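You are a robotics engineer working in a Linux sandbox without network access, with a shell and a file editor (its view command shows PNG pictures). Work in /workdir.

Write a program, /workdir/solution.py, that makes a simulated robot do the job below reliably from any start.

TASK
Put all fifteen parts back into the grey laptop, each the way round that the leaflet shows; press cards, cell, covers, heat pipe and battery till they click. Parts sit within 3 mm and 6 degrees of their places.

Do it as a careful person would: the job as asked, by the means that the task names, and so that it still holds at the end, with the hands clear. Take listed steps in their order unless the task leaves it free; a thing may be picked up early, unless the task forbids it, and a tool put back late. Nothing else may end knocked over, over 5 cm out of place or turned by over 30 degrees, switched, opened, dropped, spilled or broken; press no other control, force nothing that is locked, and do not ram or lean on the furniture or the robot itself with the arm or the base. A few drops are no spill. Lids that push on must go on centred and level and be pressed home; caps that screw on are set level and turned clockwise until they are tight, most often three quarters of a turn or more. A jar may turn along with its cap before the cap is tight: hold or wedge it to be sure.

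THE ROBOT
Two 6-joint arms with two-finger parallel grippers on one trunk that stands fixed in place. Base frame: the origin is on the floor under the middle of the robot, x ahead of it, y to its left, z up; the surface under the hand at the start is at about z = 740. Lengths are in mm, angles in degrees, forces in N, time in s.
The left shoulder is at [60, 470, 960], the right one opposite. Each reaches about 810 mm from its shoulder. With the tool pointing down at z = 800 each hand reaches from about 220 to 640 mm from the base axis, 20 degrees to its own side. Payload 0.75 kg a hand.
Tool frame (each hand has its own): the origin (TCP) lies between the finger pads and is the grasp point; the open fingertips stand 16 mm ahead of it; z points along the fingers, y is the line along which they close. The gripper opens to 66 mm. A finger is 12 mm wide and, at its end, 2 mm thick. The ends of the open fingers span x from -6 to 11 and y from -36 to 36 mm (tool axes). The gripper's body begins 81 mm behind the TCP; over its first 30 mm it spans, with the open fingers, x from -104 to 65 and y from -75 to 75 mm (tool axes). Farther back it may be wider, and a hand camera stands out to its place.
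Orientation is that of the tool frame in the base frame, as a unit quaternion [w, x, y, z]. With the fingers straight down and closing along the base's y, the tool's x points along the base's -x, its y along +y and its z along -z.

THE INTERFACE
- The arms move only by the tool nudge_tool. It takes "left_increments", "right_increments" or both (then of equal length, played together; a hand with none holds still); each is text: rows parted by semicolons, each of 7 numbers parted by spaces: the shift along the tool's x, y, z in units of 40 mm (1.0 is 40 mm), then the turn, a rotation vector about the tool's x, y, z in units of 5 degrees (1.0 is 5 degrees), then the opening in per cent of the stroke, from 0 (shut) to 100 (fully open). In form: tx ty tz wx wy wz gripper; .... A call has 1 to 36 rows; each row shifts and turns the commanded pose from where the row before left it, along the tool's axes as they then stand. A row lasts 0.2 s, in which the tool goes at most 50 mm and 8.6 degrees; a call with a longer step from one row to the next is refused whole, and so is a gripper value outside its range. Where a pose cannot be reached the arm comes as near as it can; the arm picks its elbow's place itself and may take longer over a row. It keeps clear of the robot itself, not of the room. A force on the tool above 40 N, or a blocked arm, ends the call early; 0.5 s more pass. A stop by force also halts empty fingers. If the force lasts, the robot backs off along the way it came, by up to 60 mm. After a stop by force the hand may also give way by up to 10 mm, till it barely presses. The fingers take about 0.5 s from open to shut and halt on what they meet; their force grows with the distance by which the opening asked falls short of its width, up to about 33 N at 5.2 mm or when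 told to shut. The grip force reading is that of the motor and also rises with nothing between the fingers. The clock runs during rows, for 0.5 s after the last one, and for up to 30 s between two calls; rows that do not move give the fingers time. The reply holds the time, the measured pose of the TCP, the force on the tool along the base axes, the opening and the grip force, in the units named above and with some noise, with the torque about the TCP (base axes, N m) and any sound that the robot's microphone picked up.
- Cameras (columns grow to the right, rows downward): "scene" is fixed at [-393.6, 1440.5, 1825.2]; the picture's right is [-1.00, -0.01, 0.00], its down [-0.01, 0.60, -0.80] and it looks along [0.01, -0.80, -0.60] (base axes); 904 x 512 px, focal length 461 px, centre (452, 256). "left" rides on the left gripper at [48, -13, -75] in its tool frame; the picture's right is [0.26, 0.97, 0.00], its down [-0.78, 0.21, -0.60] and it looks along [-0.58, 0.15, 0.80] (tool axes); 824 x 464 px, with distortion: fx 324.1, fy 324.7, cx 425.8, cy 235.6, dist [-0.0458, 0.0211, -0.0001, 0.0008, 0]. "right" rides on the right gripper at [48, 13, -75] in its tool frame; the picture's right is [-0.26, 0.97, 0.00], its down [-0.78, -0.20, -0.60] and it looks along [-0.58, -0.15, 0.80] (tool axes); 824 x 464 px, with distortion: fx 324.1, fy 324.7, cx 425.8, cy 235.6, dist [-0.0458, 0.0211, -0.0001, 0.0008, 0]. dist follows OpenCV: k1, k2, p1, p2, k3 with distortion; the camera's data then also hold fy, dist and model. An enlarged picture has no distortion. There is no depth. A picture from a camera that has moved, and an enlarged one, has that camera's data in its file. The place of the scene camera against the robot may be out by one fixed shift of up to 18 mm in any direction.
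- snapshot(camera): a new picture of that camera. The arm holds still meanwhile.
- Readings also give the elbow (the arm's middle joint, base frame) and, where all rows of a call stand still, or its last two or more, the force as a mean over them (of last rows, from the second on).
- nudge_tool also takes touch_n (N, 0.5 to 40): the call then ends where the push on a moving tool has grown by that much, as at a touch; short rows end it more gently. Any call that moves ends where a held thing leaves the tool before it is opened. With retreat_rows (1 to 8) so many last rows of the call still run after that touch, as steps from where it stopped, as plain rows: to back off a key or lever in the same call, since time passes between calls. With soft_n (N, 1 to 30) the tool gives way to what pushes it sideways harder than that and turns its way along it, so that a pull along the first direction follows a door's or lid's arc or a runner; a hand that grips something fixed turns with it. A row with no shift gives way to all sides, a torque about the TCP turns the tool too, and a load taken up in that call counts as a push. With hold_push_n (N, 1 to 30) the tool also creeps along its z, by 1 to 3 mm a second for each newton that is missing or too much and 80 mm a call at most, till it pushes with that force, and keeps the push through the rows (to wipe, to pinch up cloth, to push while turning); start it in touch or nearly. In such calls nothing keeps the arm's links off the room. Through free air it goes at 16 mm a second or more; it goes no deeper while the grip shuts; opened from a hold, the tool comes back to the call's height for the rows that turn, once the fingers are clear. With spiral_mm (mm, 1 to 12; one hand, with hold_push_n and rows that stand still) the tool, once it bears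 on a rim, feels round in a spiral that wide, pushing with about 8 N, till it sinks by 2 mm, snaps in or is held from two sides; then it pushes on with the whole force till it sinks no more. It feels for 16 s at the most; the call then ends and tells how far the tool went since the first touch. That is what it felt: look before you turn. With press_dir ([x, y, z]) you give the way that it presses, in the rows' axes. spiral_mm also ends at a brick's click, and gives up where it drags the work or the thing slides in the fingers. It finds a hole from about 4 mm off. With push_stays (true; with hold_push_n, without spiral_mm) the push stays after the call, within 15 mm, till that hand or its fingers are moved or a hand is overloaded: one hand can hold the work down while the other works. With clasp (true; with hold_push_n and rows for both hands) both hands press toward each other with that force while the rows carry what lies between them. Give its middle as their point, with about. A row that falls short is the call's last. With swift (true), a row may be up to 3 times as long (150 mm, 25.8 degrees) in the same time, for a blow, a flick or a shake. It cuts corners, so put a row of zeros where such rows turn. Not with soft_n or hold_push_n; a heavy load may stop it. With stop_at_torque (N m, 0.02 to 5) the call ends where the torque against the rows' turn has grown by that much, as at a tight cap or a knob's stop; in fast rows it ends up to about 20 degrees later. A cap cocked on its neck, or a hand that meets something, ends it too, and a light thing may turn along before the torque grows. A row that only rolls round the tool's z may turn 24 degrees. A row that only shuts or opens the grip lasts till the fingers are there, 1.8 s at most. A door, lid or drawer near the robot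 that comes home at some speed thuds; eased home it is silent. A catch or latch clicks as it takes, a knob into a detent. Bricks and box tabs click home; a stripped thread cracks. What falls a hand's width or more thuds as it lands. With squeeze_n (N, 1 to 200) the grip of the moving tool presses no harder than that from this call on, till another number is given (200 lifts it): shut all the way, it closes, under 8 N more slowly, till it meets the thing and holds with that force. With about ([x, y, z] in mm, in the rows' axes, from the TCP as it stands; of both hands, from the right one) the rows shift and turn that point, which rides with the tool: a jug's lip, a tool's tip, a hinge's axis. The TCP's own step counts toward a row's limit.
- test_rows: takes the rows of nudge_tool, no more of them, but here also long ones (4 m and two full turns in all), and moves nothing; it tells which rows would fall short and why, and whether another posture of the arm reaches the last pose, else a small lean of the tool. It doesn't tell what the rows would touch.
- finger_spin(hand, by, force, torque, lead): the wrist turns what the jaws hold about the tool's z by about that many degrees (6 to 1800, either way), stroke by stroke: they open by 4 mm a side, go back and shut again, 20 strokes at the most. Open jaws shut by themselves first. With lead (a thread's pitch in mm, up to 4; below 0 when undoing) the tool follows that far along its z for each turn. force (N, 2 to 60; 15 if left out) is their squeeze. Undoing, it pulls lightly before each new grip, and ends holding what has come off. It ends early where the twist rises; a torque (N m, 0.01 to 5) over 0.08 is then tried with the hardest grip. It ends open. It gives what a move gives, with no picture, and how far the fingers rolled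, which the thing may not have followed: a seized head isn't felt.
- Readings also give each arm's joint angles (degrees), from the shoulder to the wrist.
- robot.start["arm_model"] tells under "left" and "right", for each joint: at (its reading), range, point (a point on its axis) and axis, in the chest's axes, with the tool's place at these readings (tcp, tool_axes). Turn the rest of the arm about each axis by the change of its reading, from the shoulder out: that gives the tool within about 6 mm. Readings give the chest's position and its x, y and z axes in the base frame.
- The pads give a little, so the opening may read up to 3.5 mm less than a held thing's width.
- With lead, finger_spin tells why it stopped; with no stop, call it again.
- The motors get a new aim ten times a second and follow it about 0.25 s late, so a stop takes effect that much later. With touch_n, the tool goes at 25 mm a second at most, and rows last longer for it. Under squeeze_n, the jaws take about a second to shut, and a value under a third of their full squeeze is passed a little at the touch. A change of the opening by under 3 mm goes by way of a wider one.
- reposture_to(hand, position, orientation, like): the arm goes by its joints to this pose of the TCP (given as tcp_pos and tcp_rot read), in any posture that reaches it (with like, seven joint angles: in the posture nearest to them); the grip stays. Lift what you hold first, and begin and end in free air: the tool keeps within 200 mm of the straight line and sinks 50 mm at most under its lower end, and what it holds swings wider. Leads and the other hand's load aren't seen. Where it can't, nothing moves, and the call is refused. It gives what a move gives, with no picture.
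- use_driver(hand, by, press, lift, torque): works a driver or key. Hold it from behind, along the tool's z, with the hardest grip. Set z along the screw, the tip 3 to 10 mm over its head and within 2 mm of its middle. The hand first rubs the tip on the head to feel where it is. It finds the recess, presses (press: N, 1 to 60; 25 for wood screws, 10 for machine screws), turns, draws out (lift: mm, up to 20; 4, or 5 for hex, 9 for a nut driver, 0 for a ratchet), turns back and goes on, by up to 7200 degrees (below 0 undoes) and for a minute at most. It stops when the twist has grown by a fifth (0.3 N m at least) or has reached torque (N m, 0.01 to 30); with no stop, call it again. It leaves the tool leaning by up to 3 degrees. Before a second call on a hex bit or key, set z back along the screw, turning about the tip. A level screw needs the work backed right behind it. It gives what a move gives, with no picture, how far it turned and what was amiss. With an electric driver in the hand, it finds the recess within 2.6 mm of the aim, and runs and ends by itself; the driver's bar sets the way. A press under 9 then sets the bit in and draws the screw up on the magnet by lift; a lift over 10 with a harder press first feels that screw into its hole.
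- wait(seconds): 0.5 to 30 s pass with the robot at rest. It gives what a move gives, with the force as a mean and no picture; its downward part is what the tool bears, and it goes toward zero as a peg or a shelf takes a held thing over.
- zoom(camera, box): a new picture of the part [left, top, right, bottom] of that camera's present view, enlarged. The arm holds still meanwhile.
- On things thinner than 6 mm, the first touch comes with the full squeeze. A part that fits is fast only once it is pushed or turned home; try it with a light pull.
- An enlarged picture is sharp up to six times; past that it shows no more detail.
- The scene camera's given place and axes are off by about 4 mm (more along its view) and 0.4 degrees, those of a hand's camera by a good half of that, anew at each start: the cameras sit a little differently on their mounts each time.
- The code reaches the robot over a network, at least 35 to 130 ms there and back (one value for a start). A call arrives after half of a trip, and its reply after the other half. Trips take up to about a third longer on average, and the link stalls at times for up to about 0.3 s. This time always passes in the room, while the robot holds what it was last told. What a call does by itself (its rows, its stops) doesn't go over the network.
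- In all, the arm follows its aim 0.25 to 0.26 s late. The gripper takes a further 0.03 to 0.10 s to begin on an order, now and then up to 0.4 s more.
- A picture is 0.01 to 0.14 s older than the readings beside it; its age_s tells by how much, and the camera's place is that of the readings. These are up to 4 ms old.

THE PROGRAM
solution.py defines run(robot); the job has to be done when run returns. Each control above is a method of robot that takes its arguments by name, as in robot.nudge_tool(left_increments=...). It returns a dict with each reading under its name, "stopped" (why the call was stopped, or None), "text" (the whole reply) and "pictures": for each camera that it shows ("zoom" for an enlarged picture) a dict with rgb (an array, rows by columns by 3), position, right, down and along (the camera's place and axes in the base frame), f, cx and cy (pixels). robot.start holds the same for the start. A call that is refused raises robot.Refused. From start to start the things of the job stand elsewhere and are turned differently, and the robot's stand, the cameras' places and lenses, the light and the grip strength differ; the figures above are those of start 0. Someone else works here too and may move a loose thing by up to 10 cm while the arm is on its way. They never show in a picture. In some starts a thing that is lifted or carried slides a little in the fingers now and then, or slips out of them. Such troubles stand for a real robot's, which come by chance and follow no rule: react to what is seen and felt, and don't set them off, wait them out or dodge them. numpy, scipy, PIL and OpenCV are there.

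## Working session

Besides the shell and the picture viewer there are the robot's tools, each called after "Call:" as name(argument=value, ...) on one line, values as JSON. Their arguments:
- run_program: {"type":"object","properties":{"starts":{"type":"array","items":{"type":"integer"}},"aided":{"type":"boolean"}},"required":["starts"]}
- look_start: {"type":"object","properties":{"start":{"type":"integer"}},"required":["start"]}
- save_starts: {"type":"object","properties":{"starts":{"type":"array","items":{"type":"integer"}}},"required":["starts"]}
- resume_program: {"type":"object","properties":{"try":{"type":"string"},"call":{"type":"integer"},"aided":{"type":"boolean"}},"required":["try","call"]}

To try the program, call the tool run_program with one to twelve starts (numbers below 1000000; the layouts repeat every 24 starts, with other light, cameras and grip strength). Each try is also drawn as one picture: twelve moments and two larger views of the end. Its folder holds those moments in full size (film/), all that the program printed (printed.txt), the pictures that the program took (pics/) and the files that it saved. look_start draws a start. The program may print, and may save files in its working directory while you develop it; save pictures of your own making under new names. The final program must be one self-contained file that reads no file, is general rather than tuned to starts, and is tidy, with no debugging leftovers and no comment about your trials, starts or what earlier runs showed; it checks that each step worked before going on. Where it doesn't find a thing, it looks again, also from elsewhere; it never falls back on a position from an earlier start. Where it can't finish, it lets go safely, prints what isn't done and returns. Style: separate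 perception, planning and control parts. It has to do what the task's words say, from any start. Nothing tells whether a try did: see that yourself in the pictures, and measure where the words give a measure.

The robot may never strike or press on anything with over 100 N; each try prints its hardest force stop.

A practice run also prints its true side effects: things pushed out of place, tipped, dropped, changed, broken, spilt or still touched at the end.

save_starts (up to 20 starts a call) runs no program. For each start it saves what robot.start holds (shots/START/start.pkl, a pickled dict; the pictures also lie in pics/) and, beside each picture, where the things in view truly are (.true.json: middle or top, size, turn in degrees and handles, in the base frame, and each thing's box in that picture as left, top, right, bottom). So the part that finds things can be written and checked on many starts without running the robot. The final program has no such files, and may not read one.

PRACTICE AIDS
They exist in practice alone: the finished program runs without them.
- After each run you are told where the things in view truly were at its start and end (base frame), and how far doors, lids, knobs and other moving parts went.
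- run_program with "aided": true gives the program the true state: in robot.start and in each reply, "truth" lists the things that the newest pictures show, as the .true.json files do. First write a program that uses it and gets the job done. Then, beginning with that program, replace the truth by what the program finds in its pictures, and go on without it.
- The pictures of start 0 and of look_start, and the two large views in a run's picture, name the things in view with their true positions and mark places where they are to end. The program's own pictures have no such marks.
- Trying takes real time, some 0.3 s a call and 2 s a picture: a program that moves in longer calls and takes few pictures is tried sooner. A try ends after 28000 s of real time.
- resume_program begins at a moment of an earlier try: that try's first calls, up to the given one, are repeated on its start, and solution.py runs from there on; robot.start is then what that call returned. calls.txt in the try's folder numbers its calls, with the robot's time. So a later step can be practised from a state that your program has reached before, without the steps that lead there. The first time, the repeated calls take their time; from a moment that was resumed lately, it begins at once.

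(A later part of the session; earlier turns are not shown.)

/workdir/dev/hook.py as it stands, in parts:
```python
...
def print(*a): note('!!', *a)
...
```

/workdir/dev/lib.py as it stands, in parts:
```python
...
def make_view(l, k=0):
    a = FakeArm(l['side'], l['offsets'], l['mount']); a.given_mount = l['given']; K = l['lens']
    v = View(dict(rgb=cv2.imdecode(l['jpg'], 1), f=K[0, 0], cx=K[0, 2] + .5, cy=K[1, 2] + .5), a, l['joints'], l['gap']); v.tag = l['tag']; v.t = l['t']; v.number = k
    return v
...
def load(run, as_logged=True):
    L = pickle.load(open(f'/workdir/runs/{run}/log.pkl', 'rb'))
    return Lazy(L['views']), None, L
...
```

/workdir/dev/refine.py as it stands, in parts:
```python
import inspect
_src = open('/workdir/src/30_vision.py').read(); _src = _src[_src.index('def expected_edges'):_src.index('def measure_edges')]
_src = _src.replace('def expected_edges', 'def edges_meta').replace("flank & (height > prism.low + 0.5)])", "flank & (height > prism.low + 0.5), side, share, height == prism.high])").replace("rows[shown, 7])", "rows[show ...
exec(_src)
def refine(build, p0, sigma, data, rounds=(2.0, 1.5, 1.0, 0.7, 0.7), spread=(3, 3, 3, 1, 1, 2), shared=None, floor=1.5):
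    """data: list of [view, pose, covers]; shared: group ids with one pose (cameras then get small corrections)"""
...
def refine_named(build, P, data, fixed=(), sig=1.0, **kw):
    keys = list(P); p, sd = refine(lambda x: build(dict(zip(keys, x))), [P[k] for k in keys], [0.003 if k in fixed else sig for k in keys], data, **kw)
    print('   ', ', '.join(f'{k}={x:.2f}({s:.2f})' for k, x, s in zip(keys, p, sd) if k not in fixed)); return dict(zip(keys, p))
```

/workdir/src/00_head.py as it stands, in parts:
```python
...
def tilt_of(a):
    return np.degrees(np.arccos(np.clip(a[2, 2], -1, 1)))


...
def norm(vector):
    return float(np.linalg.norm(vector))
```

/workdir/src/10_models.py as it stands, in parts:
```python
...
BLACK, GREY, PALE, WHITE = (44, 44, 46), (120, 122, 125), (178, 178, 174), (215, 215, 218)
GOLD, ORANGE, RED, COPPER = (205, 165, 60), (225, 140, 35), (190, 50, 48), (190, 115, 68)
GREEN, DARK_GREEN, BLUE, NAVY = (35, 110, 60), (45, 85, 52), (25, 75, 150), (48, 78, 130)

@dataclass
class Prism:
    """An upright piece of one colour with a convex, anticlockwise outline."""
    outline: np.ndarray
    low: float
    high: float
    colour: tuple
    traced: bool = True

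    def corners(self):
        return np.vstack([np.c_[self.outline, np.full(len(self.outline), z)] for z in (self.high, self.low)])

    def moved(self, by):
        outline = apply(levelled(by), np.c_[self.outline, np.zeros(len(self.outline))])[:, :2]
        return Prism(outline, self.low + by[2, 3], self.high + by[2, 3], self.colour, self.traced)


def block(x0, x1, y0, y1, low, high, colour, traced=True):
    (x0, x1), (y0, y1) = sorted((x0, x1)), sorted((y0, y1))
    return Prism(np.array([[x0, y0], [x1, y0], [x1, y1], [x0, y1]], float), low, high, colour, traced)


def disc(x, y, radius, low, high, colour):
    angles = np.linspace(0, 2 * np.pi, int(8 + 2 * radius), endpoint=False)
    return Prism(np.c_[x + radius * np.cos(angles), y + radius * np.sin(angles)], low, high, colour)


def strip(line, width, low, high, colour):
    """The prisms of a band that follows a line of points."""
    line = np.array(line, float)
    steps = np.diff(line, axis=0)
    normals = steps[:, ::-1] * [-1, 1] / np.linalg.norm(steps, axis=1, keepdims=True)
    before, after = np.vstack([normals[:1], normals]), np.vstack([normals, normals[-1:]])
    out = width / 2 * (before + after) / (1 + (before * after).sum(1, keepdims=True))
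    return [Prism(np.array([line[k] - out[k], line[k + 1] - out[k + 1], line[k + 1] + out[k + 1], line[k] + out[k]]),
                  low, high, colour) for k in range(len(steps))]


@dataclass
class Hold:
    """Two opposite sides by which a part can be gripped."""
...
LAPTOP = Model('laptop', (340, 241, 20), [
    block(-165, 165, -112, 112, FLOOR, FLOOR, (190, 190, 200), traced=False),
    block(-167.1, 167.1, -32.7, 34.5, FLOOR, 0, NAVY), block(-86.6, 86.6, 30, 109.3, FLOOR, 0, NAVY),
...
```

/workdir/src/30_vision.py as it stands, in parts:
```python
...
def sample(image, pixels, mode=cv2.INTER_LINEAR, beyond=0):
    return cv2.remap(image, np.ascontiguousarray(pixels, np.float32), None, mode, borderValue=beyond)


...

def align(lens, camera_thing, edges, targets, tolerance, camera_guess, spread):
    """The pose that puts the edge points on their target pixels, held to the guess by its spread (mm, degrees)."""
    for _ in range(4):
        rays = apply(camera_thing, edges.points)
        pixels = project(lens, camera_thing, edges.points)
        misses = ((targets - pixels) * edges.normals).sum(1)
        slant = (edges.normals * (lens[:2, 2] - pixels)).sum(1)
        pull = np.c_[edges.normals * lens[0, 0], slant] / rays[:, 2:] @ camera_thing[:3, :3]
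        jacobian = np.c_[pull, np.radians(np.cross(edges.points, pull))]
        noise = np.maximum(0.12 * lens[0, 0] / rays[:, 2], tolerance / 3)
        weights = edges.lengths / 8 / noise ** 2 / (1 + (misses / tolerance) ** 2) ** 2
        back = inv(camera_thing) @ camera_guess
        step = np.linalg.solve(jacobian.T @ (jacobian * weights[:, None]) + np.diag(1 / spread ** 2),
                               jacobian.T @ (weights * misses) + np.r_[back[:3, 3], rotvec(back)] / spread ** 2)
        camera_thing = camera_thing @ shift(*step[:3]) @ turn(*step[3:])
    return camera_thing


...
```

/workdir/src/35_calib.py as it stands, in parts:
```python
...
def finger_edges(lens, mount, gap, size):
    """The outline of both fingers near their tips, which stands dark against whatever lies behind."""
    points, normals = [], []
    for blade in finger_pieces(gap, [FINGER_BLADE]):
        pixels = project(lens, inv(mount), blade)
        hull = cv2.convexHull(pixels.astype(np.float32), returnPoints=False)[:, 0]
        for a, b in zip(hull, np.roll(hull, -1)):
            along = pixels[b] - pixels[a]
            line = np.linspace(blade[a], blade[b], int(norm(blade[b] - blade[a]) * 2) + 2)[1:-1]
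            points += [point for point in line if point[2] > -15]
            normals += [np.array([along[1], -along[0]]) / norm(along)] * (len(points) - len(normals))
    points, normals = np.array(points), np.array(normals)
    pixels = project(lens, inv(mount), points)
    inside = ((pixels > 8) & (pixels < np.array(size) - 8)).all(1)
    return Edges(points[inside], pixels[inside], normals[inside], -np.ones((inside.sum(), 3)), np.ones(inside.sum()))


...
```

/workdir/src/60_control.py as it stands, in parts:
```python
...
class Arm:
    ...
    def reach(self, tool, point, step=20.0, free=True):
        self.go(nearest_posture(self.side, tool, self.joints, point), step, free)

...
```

View /tmp/a.png

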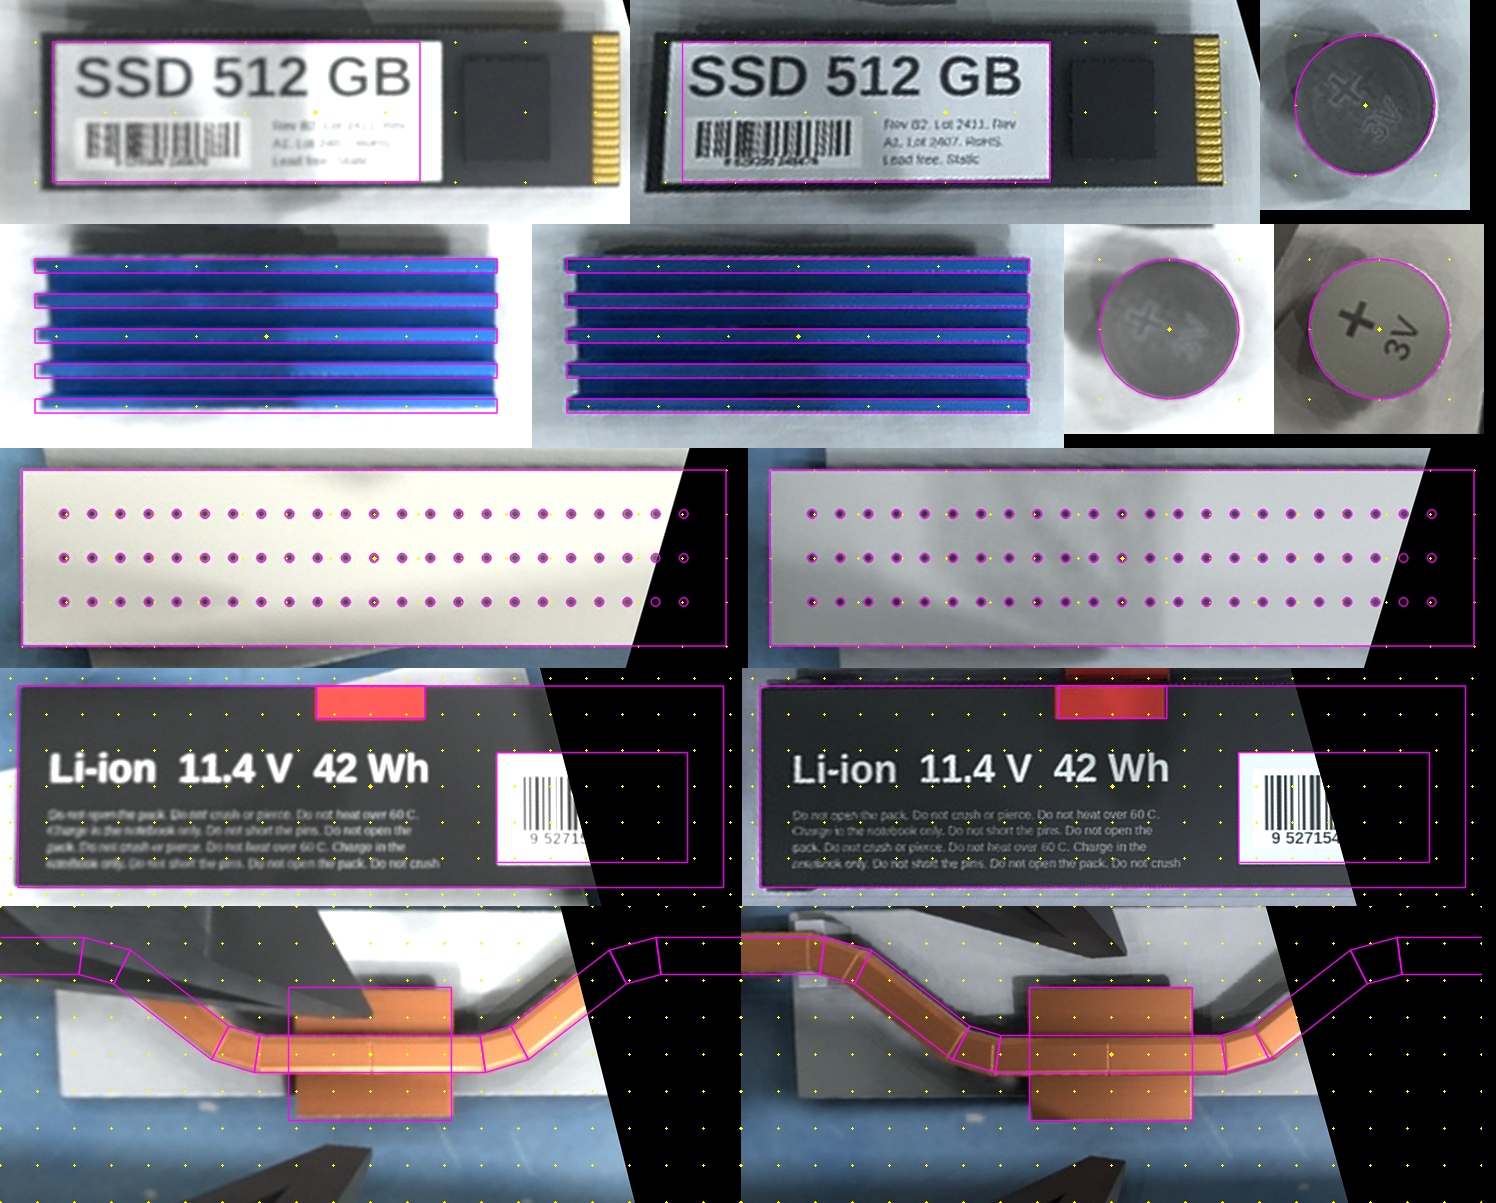

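```bash
cd /workdir; cp -r src /tmp/src_013; python - <<'E'
def sub(f, a, b, n=1):
    s = open(f).read(); assert s.count(a) >= 1, (f, a); open(f, 'w').write(s.replace(a, b, n))
f = 'src/10_models.py'
sub(f, '''    traced: bool = True

    def corners''', '''    border: str = 'edge'    # or 'line' for a thin pale line round it, or None if it is not to be traced

    def corners''')
sub(f, "self.colour, self.traced)", "self.colour, self.border)")
sub(f, "def block(x0, x1, y0, y1, low, high, colour, traced=True):", "def block(x0, x1, y0, y1, low, high, colour, border='edge'):")
sub(f, "low, high, colour, traced)", "low, high, colour, border)")
sub(f, "def disc(x, y, radius, low, high, colour):", "def disc(x, y, radius, low, high, colour, border='edge'):")
sub(f, "y + radius * np.sin(angles)], low, high, colour)", "y + radius * np.sin(angles)], low, high, colour, border)")
sub(f, "traced=False", "None")
f = 'src/30_vision.py'
s = open(f).read()
a = s.index('@dataclass\nclass Edges'); b = s.index('def align(')
s = s[:a] + '''@dataclass
class Edges:
    """Points on the edges that a thing should show in a picture."""
    points: np.ndarray
    pixels: np.ndarray
    normals: np.ndarray
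    contrasts: np.ndarray   # expected colour step from outside to inside; zero where it is unknown
    insides: np.ndarray     # the colour that the picture shows inside
    lines: np.ndarray       # whether it is a thin line rather than a step
    lengths: np.ndarray


def expected_edges(view, prisms, world_thing, covers=()):
    labels = view.labels(prisms, world_thing, covers)
    eye = (inv(world_thing) @ view.camera)[:3, 3]
    spacing = 3 * abs(eye[2]) / view.lens[0, 0]
    colours = np.array([prism.colour for prism in prisms], float)
    rows = []
    for k, prism in enumerate(prisms):
        if prism.border is None:
            continue
        sides = np.roll(prism.outline, -1, 0) - prism.outline
        lengths = np.linalg.norm(sides, axis=1)
        counts = np.maximum(1, lengths // spacing).astype(int)
        side = np.repeat(np.arange(len(sides)), counts)
        share = (np.arange(len(side)) - (np.cumsum(counts) - counts)[side] + 0.5) / counts[side]
        start, along = prism.outline[side], sides[side] / lengths[side, None]
        flank = ((eye[:2] - start) * along[:, ::-1] * [1, -1]).sum(1) > 0
        height = np.where(flank & (colours[k].mean() < 135), prism.low, prism.high)
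        rows.append(np.c_[start + share[:, None] * sides[side], height, along, np.zeros(len(side)),
                          np.full(len(side), k), (lengths / counts)[side], flank & (height > prism.low + 0.5)])
    rows = np.vstack(rows)
    points, owner, rim = rows[:, :3], rows[:, 6].astype(int), rows[:, 8] > 0
    pixels = view.pixels(world_thing, points)
    along = view.pixels(world_thing, points + 0.1 * rows[:, 3:6]) - pixels
    normals = along[:, ::-1] * [-1, 1] / np.linalg.norm(along, axis=1, keepdims=True).clip(1e-9)
    inner, outer, far = sample(labels, pixels[:, None] + np.array([-1.5, 2, 5])[:, None] * normals[:, None],
                               cv2.INTER_NEAREST, -2).T
    lines = np.array([prism.border == 'line' for prism in prisms])[owner]
    beside = np.where((rim & (outer == owner))[:, None], 0.6 * colours[owner], colours[outer.clip(0)])
    contrasts = np.where(lines[:, None], 100, np.where((outer >= 0)[:, None], colours[owner] - beside, 0))
    shown = (inner == owner) & (outer != -2) & (far != -2) & ((outer == -1) | (np.abs(contrasts).max(1) > 12))
    for k in np.unique(owner[shown & (outer == -1)]):
        seen = view.image[::3, ::3][labels[::3, ::3] == k]
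        colours[k] = np.median(seen, axis=0) if len(seen) else colours[k]
    return Edges(*(values[shown] for values in (points, pixels, normals, contrasts, colours[owner], lines, rows[:, 7])))


def likeness(colours, others):
    """From 1 for equal colours down to 0; a change of hue counts for more than light and shade."""
    ratios = np.log((colours + 25) / (others + 25))
    shade = ratios.mean(-1, keepdims=True)
    return 1 / (1 + (shade[..., 0] / 0.5) ** 2 + ((ratios - shade) ** 2).sum(-1) / 0.14 ** 2) ** 2


def measure_edges(image, edges, reach):
    """How many pixels farther out each edge truly lies, and whether one was found within reach."""
    steps = np.arange(-reach - 3, reach + 3.1, 0.5)
    line = edges.pixels[:, None] + steps[None, :, None] * edges.normals[:, None]
    aside = (edges.normals[:, ::-1] * [1, -1])[:, None]
    profile = sum(sample(image, line + s * aside) for s in (-1.5, -0.5, 0.5, 1.5)) / 4
    deep, inner, centre, outer, beyond = (profile[:, 5 + k:len(steps) - 5 + k] for k in (-5, -2, 0, 2, 5))
    slopes = np.where(edges.lines[:, None, None], centre - np.maximum(deep, beyond), inner - outer)
    sizes = np.linalg.norm(edges.contrasts, axis=1, keepdims=True)
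    strength = np.where(sizes > 0, np.einsum('nsc,nc->ns', slopes, edges.contrasts / sizes.clip(1e-6)),
                        np.linalg.norm(slopes, axis=2))
    before, middle, after = strength[:, :-2], strength[:, 1:-1], strength[:, 2:]
    peaks = middle * ((middle >= before) & (middle >= after)) * (1 - 0.5 * (steps[6:-6] / reach) ** 2)
    peaks *= np.where(sizes > 0, 1, likeness(deep[:, 1:-1], edges.insides[:, None]))
    row, best = np.arange(len(peaks)), peaks.argmax(1)
    a, b, c = before[row, best], middle[row, best], after[row, best]
    return steps[best + 6] + 0.25 * (a - c) / np.minimum(a - 2 * b + c, -1e-6), peaks[row, best] > 6


''' + s[b:]
open(f, 'w').write(s)
sub('src/35_calib.py', "    return Edges(points[inside], pixels[inside], normals[inside], -np.ones((inside.sum(), 3)), np.ones(inside.sum()))",
"""    count = inside.sum()
    return Edges(points[inside], pixels[inside], normals[inside], -np.ones((count, 3)), np.zeros((count, 3)),
                 np.zeros(count, bool), np.ones(count))""")
s = open('dev/refine.py').read()
s = s.replace('.replace("rows[shown, 7])", "rows[shown, 7]), rows[shown]")', '.replace("rows[:, 7])))", "rows[:, 7]))), rows[shown]")').replace("_src.index('def measure_edges')", "_src.index('def likeness')")
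open('dev/refine.py', 'w').write(s)
E
cat > dev/refit_parts.py <<'E'
exec(open('/workdir/dev/data.py').read()); exec(open('/workdir/dev/refine.py').read())
S = pickle.load(open('/tmp/S.pkl', 'rb'))
from types import SimpleNamespace as NS
def B(f): return lambda d: f(NS(**d))
DEF = {
 'touchpad': (B(lambda p: [block(-48, 48, -27, 27, 0, p.h, DARK_GREEN), block(-p.fx, p.fx, -p.fy, p.fy, p.h, p.h + .01, DARK_GREEN, 'line'), block(-p.wx, p.wx, p.wy0, p.wy1, p.h, p.wh, WHITE),
    block(-p.ox, p.ox, p.wy1, 27, p.h, p.oh, ORANGE), block(p.c0, p.c1, -p.cy, p.cy, p.h, p.ch, BLACK)]), dict(h=2.4, fx=28.6, fy=21.5, wx=11, wy0=15, wy1=20, wh=4, ox=9, oh=2.8, c0=-38.5, c1=-30.5, cy=4, ch=3.4), ('h',)),
 'speaker': (B(lambda p: [block(-p.x, p.x, -p.y, p.y, p.lo, p.h, BLACK), block(-p.gx, p.gx, -p.gy, p.gy, p.h, p.gh, GREY), *[disc(0, y, p.r, p.h, p.dh, (60, 100, 190)) for y in (-p.dy, p.dy)]]),
    dict(x=12, y=31, lo=0, h=9.6, gx=8, gy=17.3, gh=9.8, r=4.3, dh=10, dy=25.5), ('y', 'h')),
 'fan': (B(lambda p: [Prism(np.array([[-20, -27], [20, -27], [25, -25], [27, -20], [27, 27], [-27, 27], [-27, -20], [-25, -25]], float), p.lo, p.h, BLACK), disc(0, p.cy, p.R, p.Rh - .01, p.Rh, BLACK, 'line'),
    block(-p.ox, p.ox, p.oy, p.oy1, p.h, p.oh, ORANGE), disc(0, p.cy, p.r, p.hh - .1, p.hh, (170, 182, 190))]), dict(lo=0, h=8.8, cy=-2, R=19.5, Rh=8.9, ox=25.5, oy=21.5, oy1=27, oh=9, r=9, hh=9.2), ('h',)),
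 'memory module': (B(lambda p: [block(-35, 35, -15, 15, 0, p.h, GREEN), block(-p.gx, p.gx, p.gy, p.gy1, p.h, p.h + .1, GOLD), block(p.a0, p.a1, p.y0, p.y1, p.h, p.ch, BLACK), block(p.b0, p.b1, p.y0, p.y1, p.h, p.ch, BLACK),
    block(p.w0, p.w1, p.wy0, p.wy1, p.wh - .1, p.wh, WHITE)]), dict(h=2.4, gx=34.5, gy=11, gy1=15, a0=-31, a1=-21, b0=-18, b1=-8, y0=-11, y1=7, ch=3.8, w0=-3.8, w1=32.5, wy0=-11, wy1=7, wh=3.8), ('h',)),
 'port board': (B(lambda p: [block(-22, 22, -15, 15, 0, p.h, RED), block(p.c0, p.c1, -p.cy, p.cy, p.h, p.ch, BLACK), block(p.x0, p.x1, p.y0, p.y1, p.h, p.ph, (150, 150, 148)), block(p.x0, p.x1, -p.y1, -p.y0, p.h, p.ph, (150, 150, 148))]),
    dict(h=2.4, c0=-16, c1=-7, cy=4.5, ch=3.6, x0=8, x1=22, y0=1, y1=14, ph=8), ('h',)),
 'wireless card': (B(lambda p: [block(-15, 15, -11, 11, 0, p.h, (190, 186, 172)), block(p.w0, p.w1, -p.wy, p.wy, p.h, p.wh, WHITE), block(p.g0, p.g1, -p.gy, p.gy, p.h, p.h + .1, GOLD)]),
    dict(h=2.4, w0=-12, w1=9, wy=9.3, wh=4, g0=11.5, g1=15, gy=10.5), ('h',)),
 'drive card': (B(lambda p: [block(-40, 40, -11, 11, 0, p.h, BLACK), block(p.w0, p.w1, -p.wy, p.wy, p.wh - .1, p.wh, WHITE), block(p.g0, p.g1, -p.gy, p.gy, p.h, p.h + .1, GOLD)]),
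    dict(h=2.4, w0=-38, w1=15.5, wy=9.7, wh=3.8, g0=36, g1=40, gy=10.5), ('h',)),
 'clock cell': (B(lambda p: [disc(0, 0, p.r, 0, p.h, (140, 141, 142))]), dict(r=10, h=3.2), ('h',)),
 'shield': (B(lambda p: [block(-80, 80, -20, 20, 0, 8, PALE), *[disc(p.dx * k, y, p.r, 8, 8.01, BLACK) for k in range(-11, 12) for y in (-p.dy, 0, p.dy)]]), dict(dx=6.4, dy=10, r=1), ()),
 'heat spreader': (B(lambda p: [block(-33, 33, -11, 11, 0, p.h, (10, 35, 80)), *[block(-33, 33, k * p.dy - p.w, k * p.dy + p.w, p.h, 5, BLUE) for k in range(-2, 3)]]), dict(h=1.8, dy=5, w=1), ()),
 'battery': (B(lambda p: [block(-p.x, p.x, -p.y, p.y, p.lo, p.h, BLACK), block(-p.rx, p.rx, p.ry, p.ry1, p.h, p.rh, RED), block(p.l0, p.l1, p.ly0, p.ly1, p.h, p.h + .1, PALE)]),
    dict(x=98, y=28, lo=0, h=8.8, rx=15, ry=19, ry1=28, rh=9, l0=35, l1=88, ly0=-21, ly1=9.5), ('h', 'y')),
}
if __name__ == '__main__':
  for name in sys.argv[1:] or DEF:
    build, P, fixed = DEF[name]; print(name)
    ss = [s for s in S if s['name'] == name and s['support'] > 0.7 and tilt_of(s['pose']) < 12]
    ss = [ss[int(i)] for i in np.linspace(0, len(ss) - 1, min(len(ss), 36))]
    data = [[make_view(s['log']), s['pose']] for s in ss]
    P = refine_named(build, P, data, fixed, 0.7, rounds=(2.5, 1.5, 1.0, 0.7, 0.7, 0.7), spread=(3, 3, 3, 1, 1, 2))
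E
time python dev/refit_parts.py
```

```text
touchpad
   median px 0.18 within 1px 0.91 14861
    fx=28.58(0.02), fy=21.48(0.01), wx=11.19(0.04), wy0=14.88(0.03), wy1=19.97(0.02), wh=3.20(0.24), ox=9.07(0.03), oh=3.75(0.17), c0=-38.81(0.12), c1=-30.44(0.04), cy=4.15(0.05), ch=1.93(0.35)
speaker
   median px 0.16 within 1px 0.96 8853
    x=11.75(0.02), lo=-0.28(0.66), gx=8.07(0.02), gy=17.22(0.03), gh=10.59(0.12), r=4.22(0.02), dh=10.94(0.16), dy=25.31(0.03)
fan
   median px 0.13 within 1px 0.94 11194
    lo=-0.00(0.70), cy=-2.06(0.03), R=19.44(0.02), Rh=9.06(0.10), ox=25.14(0.04), oy=21.49(0.04), oy1=26.57(0.05), oh=8.99(0.13), r=9.00(0.70), hh=9.20(0.70)
memory module
   median px 0.09 within 1px 0.96 15523
    gx=34.26(0.06), gy=11.24(0.03), gy1=15.10(0.03), a0=-31.20(0.05), a1=-21.12(0.03), b0=-18.10(0.04), b1=-8.01(0.04), y0=-10.99(0.04), y1=7.13(0.03), ch=3.54(0.13), w0=-3.97(0.04), w1=32.24(0.05), wy0=-11.05(0.04), wy1=7.03(0.03), wh=3.75(0.14)
port board
   median px 0.31 within 1px 0.82 7495
    c0=-16.31(0.04), c1=-7.46(0.05), cy=4.48(0.03), ch=3.50(0.19), x0=7.48(0.07), x1=21.32(0.09), y0=1.09(0.02), y1=13.94(0.04), ph=6.12(0.18)
wireless card
   median px 0.24 within 1px 0.92 5496
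    w0=-11.97(0.05), w1=8.67(0.05), wy=9.32(0.03), wh=4.38(0.17), g0=11.36(0.06), g1=15.02(0.06), gy=10.08(0.06)
drive card
   median px 0.35 within 1px 0.76 11693
    w0=-37.22(0.05), w1=14.98(0.07), wy=9.62(0.02), wh=3.61(0.10), g0=35.87(0.07), g1=39.35(0.07), gy=10.18(0.05)
clock cell
   median px 0.18 within 1px 0.91 1498
    r=10.00(0.00)
shield
   median px 0.09 within 1px 0.98 29499
    dx=6.40(0.00), dy=10.01(0.01), r=0.91(0.00)
heat spreader
   median px 0.21 within 1px 0.91 22595
    h=4.25(0.14), dy=5.02(0.01), w=0.98(0.01)
battery
   median px 0.15 within 1px 0.92 15927
    x=98.58(0.08), lo=-0.00(0.70), rx=15.12(0.04), ry=18.72(0.02), ry1=27.83(0.05), rh=9.43(0.18), l0=35.55(0.04), l1=89.58(0.12), ly0=-21.67(0.02), ly1=9.29(0.03)
real	0m36.926s
user	0m33.601s
sys	0m3.307s
```

```bash
cd /workdir && ls -la src dev && wc -l src/* && cat src/00_head.py src/10_models.py
```

```text
dev:
total 2356
drwxr-xr-x 2 agent agent    4096 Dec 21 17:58 .
drwxr-xr-x 8 agent agent    4096 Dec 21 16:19 ..
-rw-r--r-- 1 agent agent    4602 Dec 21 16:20 T006.pkl
-rw-r--r-- 1 agent agent    1094 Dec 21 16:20 T008.pkl
-rw-r--r-- 1 agent agent    3401 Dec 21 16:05 ba.py
-rw-r--r-- 1 agent agent    4636 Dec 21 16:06 ba0.pkl
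-rw-r--r-- 1 agent agent    4602 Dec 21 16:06 ba1.pkl
-rw-r--r-- 1 agent agent    4602 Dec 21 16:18 ba2.pkl
-rw-r--r-- 1 agent agent    1990 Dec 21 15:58 base.py
-rw-r--r-- 1 agent agent    7562 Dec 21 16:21 core0.py
-rw-r--r-- 1 agent agent    1372 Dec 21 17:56 data.py
-rw-r--r-- 1 agent agent     700 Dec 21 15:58 e1.py
-rw-r--r-- 1 agent agent     555 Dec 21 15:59 e2.py
-rw-r--r-- 1 agent agent    1997 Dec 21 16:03 e3.py
-rw-r--r-- 1 agent agent    1415 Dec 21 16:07 e4.py
-rw-r--r-- 1 agent agent    3483 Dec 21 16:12 e5.py
-rw-r--r-- 1 agent agent    2580 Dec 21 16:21 fitguide.py
-rw-r--r-- 1 agent agent    2945 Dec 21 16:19 fitlap.py
-rw-r--r-- 1 agent agent    1973 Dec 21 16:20 guides.py
-rw-r--r-- 1 agent agent    6462 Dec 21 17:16 hook.py
-rw-r--r-- 1 agent agent    2755 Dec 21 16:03 kin.py
-rw-r--r-- 1 agent agent    2392 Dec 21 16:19 lapfit.pkl
-rw-r--r-- 1 agent agent    4010 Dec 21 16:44 laps.pkl
-rw-r--r-- 1 agent agent    3759 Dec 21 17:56 lib.py
-rw-r--r-- 1 agent agent     861 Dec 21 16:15 lm.py
-rw-r--r-- 1 agent agent 2222804 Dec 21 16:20 map.pkl
-rwxr-xr-x 1 agent agent     197 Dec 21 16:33 mk.sh
-rw-r--r-- 1 agent agent    1981 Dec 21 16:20 mkmap.py
-rw-r--r-- 1 agent agent     777 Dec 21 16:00 mont.py
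-rw-r--r-- 1 agent agent     853 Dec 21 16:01 ortho_scene.py
-rw-r--r-- 1 agent agent    1738 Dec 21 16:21 partortho.py
-rw-r--r-- 1 agent agent    1433 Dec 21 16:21 partortho2.py
-rw-r--r-- 1 agent agent    3144 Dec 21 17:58 refine.py
-rw-r--r-- 1 agent agent    3848 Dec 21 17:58 refit_parts.py
-rw-r--r-- 1 agent agent     492 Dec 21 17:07 res.py
-rw-r--r-- 1 agent agent    1036 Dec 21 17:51 show.py
-rw-r--r-- 1 agent agent     294 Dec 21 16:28 truth.py
-rw-r--r-- 1 agent agent    1772 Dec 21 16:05 vis.py
-rw-r--r-- 1 agent agent    1453 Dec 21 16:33 x1.py
-rw-r--r-- 1 agent agent     476 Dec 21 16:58 x2.py
-rw-r--r-- 1 agent agent     683 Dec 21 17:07 x3.py

src:
total 108
drwxr-xr-x 2 agent agent  4096 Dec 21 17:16 .
drwxr-xr-x 8 agent agent  4096 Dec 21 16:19 ..
-rw-r--r-- 1 agent agent  1633 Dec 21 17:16 00_head.py
-rw-r--r-- 1 agent agent  9495 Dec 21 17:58 10_models.py
-rw-r--r-- 1 agent agent  2318 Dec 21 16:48 20_kin.py
-rw-r--r-- 1 agent agent 13790 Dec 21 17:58 30_vision.py
-rw-r--r-- 1 agent agent  3482 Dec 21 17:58 35_calib.py
-rw-r--r-- 1 agent agent  8496 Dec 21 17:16 40_scene.py
-rw-r--r-- 1 agent agent  6910 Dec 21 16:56 50_plan.py
-rw-r--r-- 1 agent agent  8411 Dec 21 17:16 55_grasp.py
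-rw-r--r-- 1 agent agent  6659 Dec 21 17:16 60_control.py
-rw-r--r-- 1 agent agent 16755 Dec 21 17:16 70_job.py
   71 src/00_head.py
  176 src/10_models.py
   49 src/20_kin.py
  247 src/30_vision.py
   66 src/35_calib.py
  159 src/40_scene.py
  126 src/50_plan.py
  167 src/55_grasp.py
  129 src/60_control.py
  341 src/70_job.py
 1531 total
"""Refit the fifteen parts of an opened laptop with a two-armed robot.

Layout: geometry, models, perception, planning, control, the job.
Lengths are in mm and angles in degrees. A pose is a 4x4 matrix; a_b maps frame b into frame a.
"""
import functools
import itertools
import math
from dataclasses import dataclass

import cv2
import numpy as np
import scipy.fft
from scipy.optimize import least_squares
from scipy.spatial.transform import Rotation


class Trouble(Exception):
    """A step did not work out."""


# ---------------------------------------------------------------- geometry

def pose(position=(0, 0, 0), rotation=None):
    matrix = np.eye(4)
    matrix[:3, 3] = position
    if rotation is not None:
        matrix[:3, :3] = rotation
    return matrix


def shift(x=0.0, y=0.0, z=0.0):
    return pose((x, y, z))


def turn(x=0.0, y=0.0, z=0.0):
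    """The pose that turns by the rotation vector (x, y, z)."""
    return pose(rotation=Rotation.from_rotvec([x, y, z], degrees=True).as_matrix())


def inv(a):
    return pose(-a[:3, :3].T @ a[:3, 3], a[:3, :3].T)


def apply(a, points):
    return np.asarray(points, float) @ a[:3, :3].T + a[:3, 3]


def rotvec(a):
    return Rotation.from_matrix(a[:3, :3]).as_rotvec(degrees=True)


def yaw_of(a):
    return np.degrees(np.arctan2(a[1, 0] - a[0, 1], a[0, 0] + a[1, 1]))


def tilt_of(a):
    return np.degrees(np.arccos(np.clip(a[2, 2], -1, 1)))


def levelled(a):
    return shift(*a[:3, 3]) @ turn(z=yaw_of(a))


def wrap(angle, period=360.0):
    return (angle + period / 2) % period - period / 2


def norm(vector):
    return float(np.linalg.norm(vector))


# ---------------------------------------------------------------- models

BLACK, GREY, PALE, WHITE = (44, 44, 46), (120, 122, 125), (178, 178, 174), (215, 215, 218)
GOLD, ORANGE, RED, COPPER = (205, 165, 60), (225, 140, 35), (190, 50, 48), (190, 115, 68)
GREEN, DARK_GREEN, BLUE, NAVY = (35, 110, 60), (45, 85, 52), (25, 75, 150), (48, 78, 130)


@dataclass
class Prism:
    """An upright piece of one colour with a convex, anticlockwise outline."""
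    outline: np.ndarray
    low: float
    high: float
    colour: tuple
    border: str = 'edge'    # or 'line' for a thin pale line round it, or None if it is not to be traced

    def corners(self):
        return np.vstack([np.c_[self.outline, np.full(len(self.outline), z)] for z in (self.high, self.low)])

    def moved(self, by):
        outline = apply(levelled(by), np.c_[self.outline, np.zeros(len(self.outline))])[:, :2]
        return Prism(outline, self.low + by[2, 3], self.high + by[2, 3], self.colour, self.border)


def block(x0, x1, y0, y1, low, high, colour, border='edge'):
    (x0, x1), (y0, y1) = sorted((x0, x1)), sorted((y0, y1))
    return Prism(np.array([[x0, y0], [x1, y0], [x1, y1], [x0, y1]], float), low, high, colour, border)


def disc(x, y, radius, low, high, colour, border='edge'):
    angles = np.linspace(0, 2 * np.pi, int(8 + 2 * radius), endpoint=False)
    return Prism(np.c_[x + radius * np.cos(angles), y + radius * np.sin(angles)], low, high, colour, border)


def strip(line, width, low, high, colour):
    """The prisms of a band that follows a line of points."""
    line = np.array(line, float)
    steps = np.diff(line, axis=0)
    normals = steps[:, ::-1] * [-1, 1] / np.linalg.norm(steps, axis=1, keepdims=True)
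    before, after = np.vstack([normals[:1], normals]), np.vstack([normals, normals[-1:]])
    out = width / 2 * (before + after) / (1 + (before * after).sum(1, keepdims=True))
    return [Prism(np.array([line[k] - out[k], line[k + 1] - out[k + 1], line[k + 1] + out[k + 1], line[k] + out[k]]),
                  low, high, colour) for k in range(len(steps))]


@dataclass
class Hold:
    """Two opposite sides by which a part can be gripped."""
    width: float
    span: float             # how far from their middle
    height: float           # of the fingertips over the part's foot
    heading: float = 0.0    # the direction in which the sides run
    middle: tuple = (0.0, 0.0)
    cost: float = 0.0


@dataclass(eq=False)
class Model:
    """A thing's shape in its own frame: x to the right and y away as it lies in the laptop, z up from its foot."""
    name: str
    size: tuple
    prisms: list
    holds: tuple = ()
    period: float = 360.0    # the turn after which it looks the same; 0 if it is round

    @property
    def radius(self):
        return math.hypot(*self.size[:2]) / 2


TOUCHPAD = Model('touchpad', (96, 54, 4), [
    block(-48, 48, -27, 27, 0, 2.4, DARK_GREEN), block(-11, 11, 15, 20, 2.4, 4, WHITE),
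    block(-9, 9, 20, 27, 2.4, 2.8, ORANGE), block(-38.5, -30.5, -4, 4, 2.4, 3.4, BLACK)], [Hold(54, 28, -0.8)])
SPEAKER = Model('speaker', (24, 62, 10), [
    block(-12, 12, -31, 31, 0, 9.6, BLACK), block(-8, 8, -17.3, 17.3, 9.6, 9.8, GREY),
    *[disc(0, y, 4.3, 9.6, 10, (60, 100, 190)) for y in (-25.5, 25.5)]], [Hold(24, 12, 4, 90), Hold(62, 0, 4, cost=4)], 180)
FAN = Model('fan', (54, 54, 9), [
    Prism(np.array([[-20, -27], [20, -27], [25, -25], [27, -20], [27, 27], [-27, 27], [-27, -20], [-25, -25]], float),
          0, 8.8, BLACK),
    block(-25.5, 25.5, 21.5, 27, 8.8, 9, ORANGE), disc(0, -2, 9, 8.9, 9, (170, 182, 190))],
    [Hold(54, 0, 4), Hold(54, 0, 4, 90)])
MEMORY = Model('memory module', (70, 30, 4), [
    block(-35, 35, -15, 15, 0, 2.4, GREEN), block(-34.5, 34.5, 11, 15, 2.4, 2.5, GOLD),
    block(-31, -21, -11, 7, 2.4, 3.8, BLACK), block(-18, -8, -11, 7, 2.4, 3.8, BLACK),
    block(-3.5, 33, -11, 7, 3.7, 3.8, WHITE)], [Hold(30, 20, -1)])
PORT_BOARD = Model('port board', (44, 30, 8), [
    block(-22, 22, -15, 15, 0, 2.4, RED), block(-16, -7, -4.5, 4.5, 2.4, 3.6, BLACK),
    block(8, 22, 1, 14, 2.4, 8, (150, 150, 148)), block(8, 22, -14, -1, 2.4, 8, (150, 150, 148))],
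    [Hold(30, 6, -1), Hold(44, 0, -1, 90)])
WIRELESS = Model('wireless card', (30, 22, 4), [
    block(-15, 15, -11, 11, 0, 2.4, (190, 186, 172)), block(-12, 9, -9.3, 9.3, 2.4, 4, WHITE),
    block(11.5, 15, -10.5, 10.5, 2.4, 2.5, GOLD)], [Hold(22, 0, -1), Hold(30, 0, -1, 90)])
CELL = Model('clock cell', (20, 20, 3.2), [disc(0, 0, 10, 0, 3.2, (140, 141, 142))], [Hold(20, 0, -1)], 0)
DRIVE = Model('drive card', (80, 22, 4), [
    block(-40, 40, -11, 11, 0, 2.4, BLACK), block(-37.5, 15, -10, 10, 3.7, 3.8, WHITE),
    block(36, 40, -10.5, 10.5, 2.4, 2.5, GOLD)], [Hold(22, 10, -1, middle=(-4, 0))])
SHIELD = Model('shield', (160, 40, 8), [
    block(-80, 80, -20, 20, 0, 8, PALE),
    *[disc(6.4 * k, y, 1, 8, 8.01, BLACK) for k in range(-11, 12) for y in (-10, 0, 10)]], [Hold(40, 50, 3)], 180)
SPREADER = Model('heat spreader', (66, 22, 5), [
    block(-33, 33, -11, 11, 0, 1.8, (10, 35, 80)),
    *[block(-33, 33, y - 1, y + 1, 1.8, 5, BLUE) for y in (-10, -5, 0, 5, 10)]], [Hold(22, 10, 0)], 180)
PIPE_LINE = [(30.5, 0), (40.5, 3), (67, 23.5), (78, 26.5), (146, 26.5)]
HEAT_PIPE = Model('heat pipe', (293, 52, 10), [
    block(-22, 22, -18, 18, 0, 3, COPPER),
    *strip([(-x, y) for x, y in PIPE_LINE[::-1]] + PIPE_LINE, 10, 5, 9, COPPER)], [Hold(36, 6, -0.8), Hold(10, 26, 4, cost=1)])
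BATTERY = Model('battery', (196, 56, 9), [
    block(-98, 98, -28, 28, 0, 8.8, BLACK), block(-15, 15, 19, 28, 8.8, 9, RED),
    block(35, 88, -21, 9.5, 8.8, 8.9, PALE)], [Hold(56, 0, 3)])

FLOOR, PAD = -2.3, 1.95
LAPTOP = Model('laptop', (340, 241, 20), [
    block(-165, 165, -112, 112, FLOOR, FLOOR, (190, 190, 200), None),
    block(-167.1, 167.1, -32.7, 34.5, FLOOR, 0, NAVY), block(-86.6, 86.6, 30, 109.3, FLOOR, 0, NAVY),
    block(-48, 48, -97, -43, FLOOR, FLOOR + 0.1, (62, 62, 64)), block(-15, 15, -39.7, -33.7, FLOOR, 3.3, RED),
    block(-15, 15, 64, 90, 0, 0.5, (55, 135, 85)), block(-8.1, 8.1, 71.3, 82.6, 0.5, 1.1, (160, 162, 168)),
    block(-143, -66.6, -21.65, -9.7, 0, PAD, BLACK), block(-71.1, -66.75, -21.4, -9.9, PAD, PAD + 0.1, GOLD),
    block(33.3, 59.4, -21.65, -9.7, 0, PAD, BLACK), block(54.8, 59.1, -21.4, -9.9, PAD, PAD + 0.1, GOLD),
    disc(-14.1, -15.6, 8.15, 0, PAD, BLACK), block(122, 162, -19.6, 0.5, 0, PAD, BLACK),
    *[prism for s in (-1, 1) for prism in (
        disc(s * 121, 64.85, 18.9, FLOOR, FLOOR + 0.1, BLACK),
        block(s * 129, s * 145, -92, -52, FLOOR, FLOOR + 0.1, BLACK),
        block(s * 62.4, s * 96.9, -92.2, -46.2, FLOOR, 2.6, GREY),
        block(s * 6.35, s * 72.3, 18.65, 38.7, 0, PAD, BLACK),
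        block(s * 9.1, s * 69.5, 38.7, 42.7, PAD, PAD + 0.1, GOLD))]])

LAPTOP_RIM = [block(-170, 170, s * 112, s * 120, FLOOR, 11, GREY) for s in (-1, 1)] + [
    block(s * 165, s * 170, -120, 120, FLOOR, 11, GREY) for s in (-1, 1)]
# The room to leave for the pen cup and the calendar that stand behind the laptop.
NEIGHBOURS = [block(-440, -315, 300, 420, 0, 150, GREY), block(325, 480, 262, 420, 0, 160, GREY)]


@dataclass(eq=False)
class Bay:
    """A part's place in the laptop."""
    model: Model
    seat: np.ndarray        # the pose of the part there, in the laptop's frame
    guides: list            # the posts that stand round it
    presses: tuple = ()     # where on the part to press it home


def corner_guides(x, y, half_x, half_y, length, top):
    return [block(x + a * (half_x - length), x + a * (half_x + 3), y + b * (half_y - length), y + b * (half_y + 3),
                  FLOOR, top, GREY) for a in (-1, 1) for b in (-1, 1)]


def cornered_bay(model, x, y, z, length, top, presses=()):
    return Bay(model, shift(x, y, z), corner_guides(x, y, model.size[0] / 2, model.size[1] / 2, length, top), presses)


MIDDLE = ((0, 0),)
BAYS = [    # in the leaflet's order
    cornered_bay(SPEAKER, -137, -72, FLOOR, 6, 1.6), cornered_bay(SPEAKER, 137, -72, FLOOR, 6, 1.6),
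    cornered_bay(TOUCHPAD, 0, -70, FLOOR, 6, 1.6),
    cornered_bay(FAN, -121, 64.9, FLOOR, 13.5, 1.6), cornered_bay(FAN, 121, 64.9, FLOOR, 13.5, 1.6),
    cornered_bay(MEMORY, -39.3, 28.7, PAD, 4, 4.3, MIDDLE), cornered_bay(MEMORY, 39.3, 28.7, PAD, 4, 4.3, MIDDLE),
    cornered_bay(PORT_BOARD, 142, -9.6, PAD, 3.5, 4.3, MIDDLE),
    cornered_bay(WIRELESS, 46.35, -15.7, PAD, 3.5, 4.3, MIDDLE),
    Bay(CELL, shift(-14.1, -15.6, PAD), corner_guides(-14.1, -15.6, 8.5, 6, 1, 4.3), MIDDLE),
    cornered_bay(DRIVE, -104.7, -15.7, PAD, 3.5, 4.3, MIDDLE),
    cornered_bay(SHIELD, 0, 28.7, 0, 6, 4, MIDDLE),
    Bay(SPREADER, shift(-109.3, -15.7, PAD + 4), corner_guides(-109, -15.7, 25, 12, 2, 8.5), MIDDLE),
    Bay(HEAT_PIPE, shift(0, 77, PAD), corner_guides(0, 77, 22, 18, 6, 4.5), MIDDLE),
    cornered_bay(BATTERY, 0, -70, 2.6, 9, 6.3, MIDDLE)]

STROKE = 66.0
# One finger as two convex pieces, in the tool's frame with the gripper shut.
FINGER_BLADE = np.array([[9.1, 0, 15.1], [9.1, 1.55, 15.3], [-0.9, 0, 15.1], [-0.9, 1.4, 15.3], [20.9, 4.9, -40.7],
                         [20.6, 23, -38.7], [-29.8, 7.4, -75], [-29, 24, -75], [20, 24, -75], [20, 8, -75]])
FINGER_ROOT = np.array([[x, y, z] for y in (6, 22.5) for x, z in
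                        ((21, -41), (26.6, -45), (32.6, -51), (35, -59), (32.6, -67), (27.6, -77), (8, -77))])


def finger_pieces(gap, pieces=(FINGER_BLADE, FINGER_ROOT)):
    return [(piece + [0, gap / 2, 0]) * [1, side, 1] for piece in pieces for side in (-1, 1)]
```

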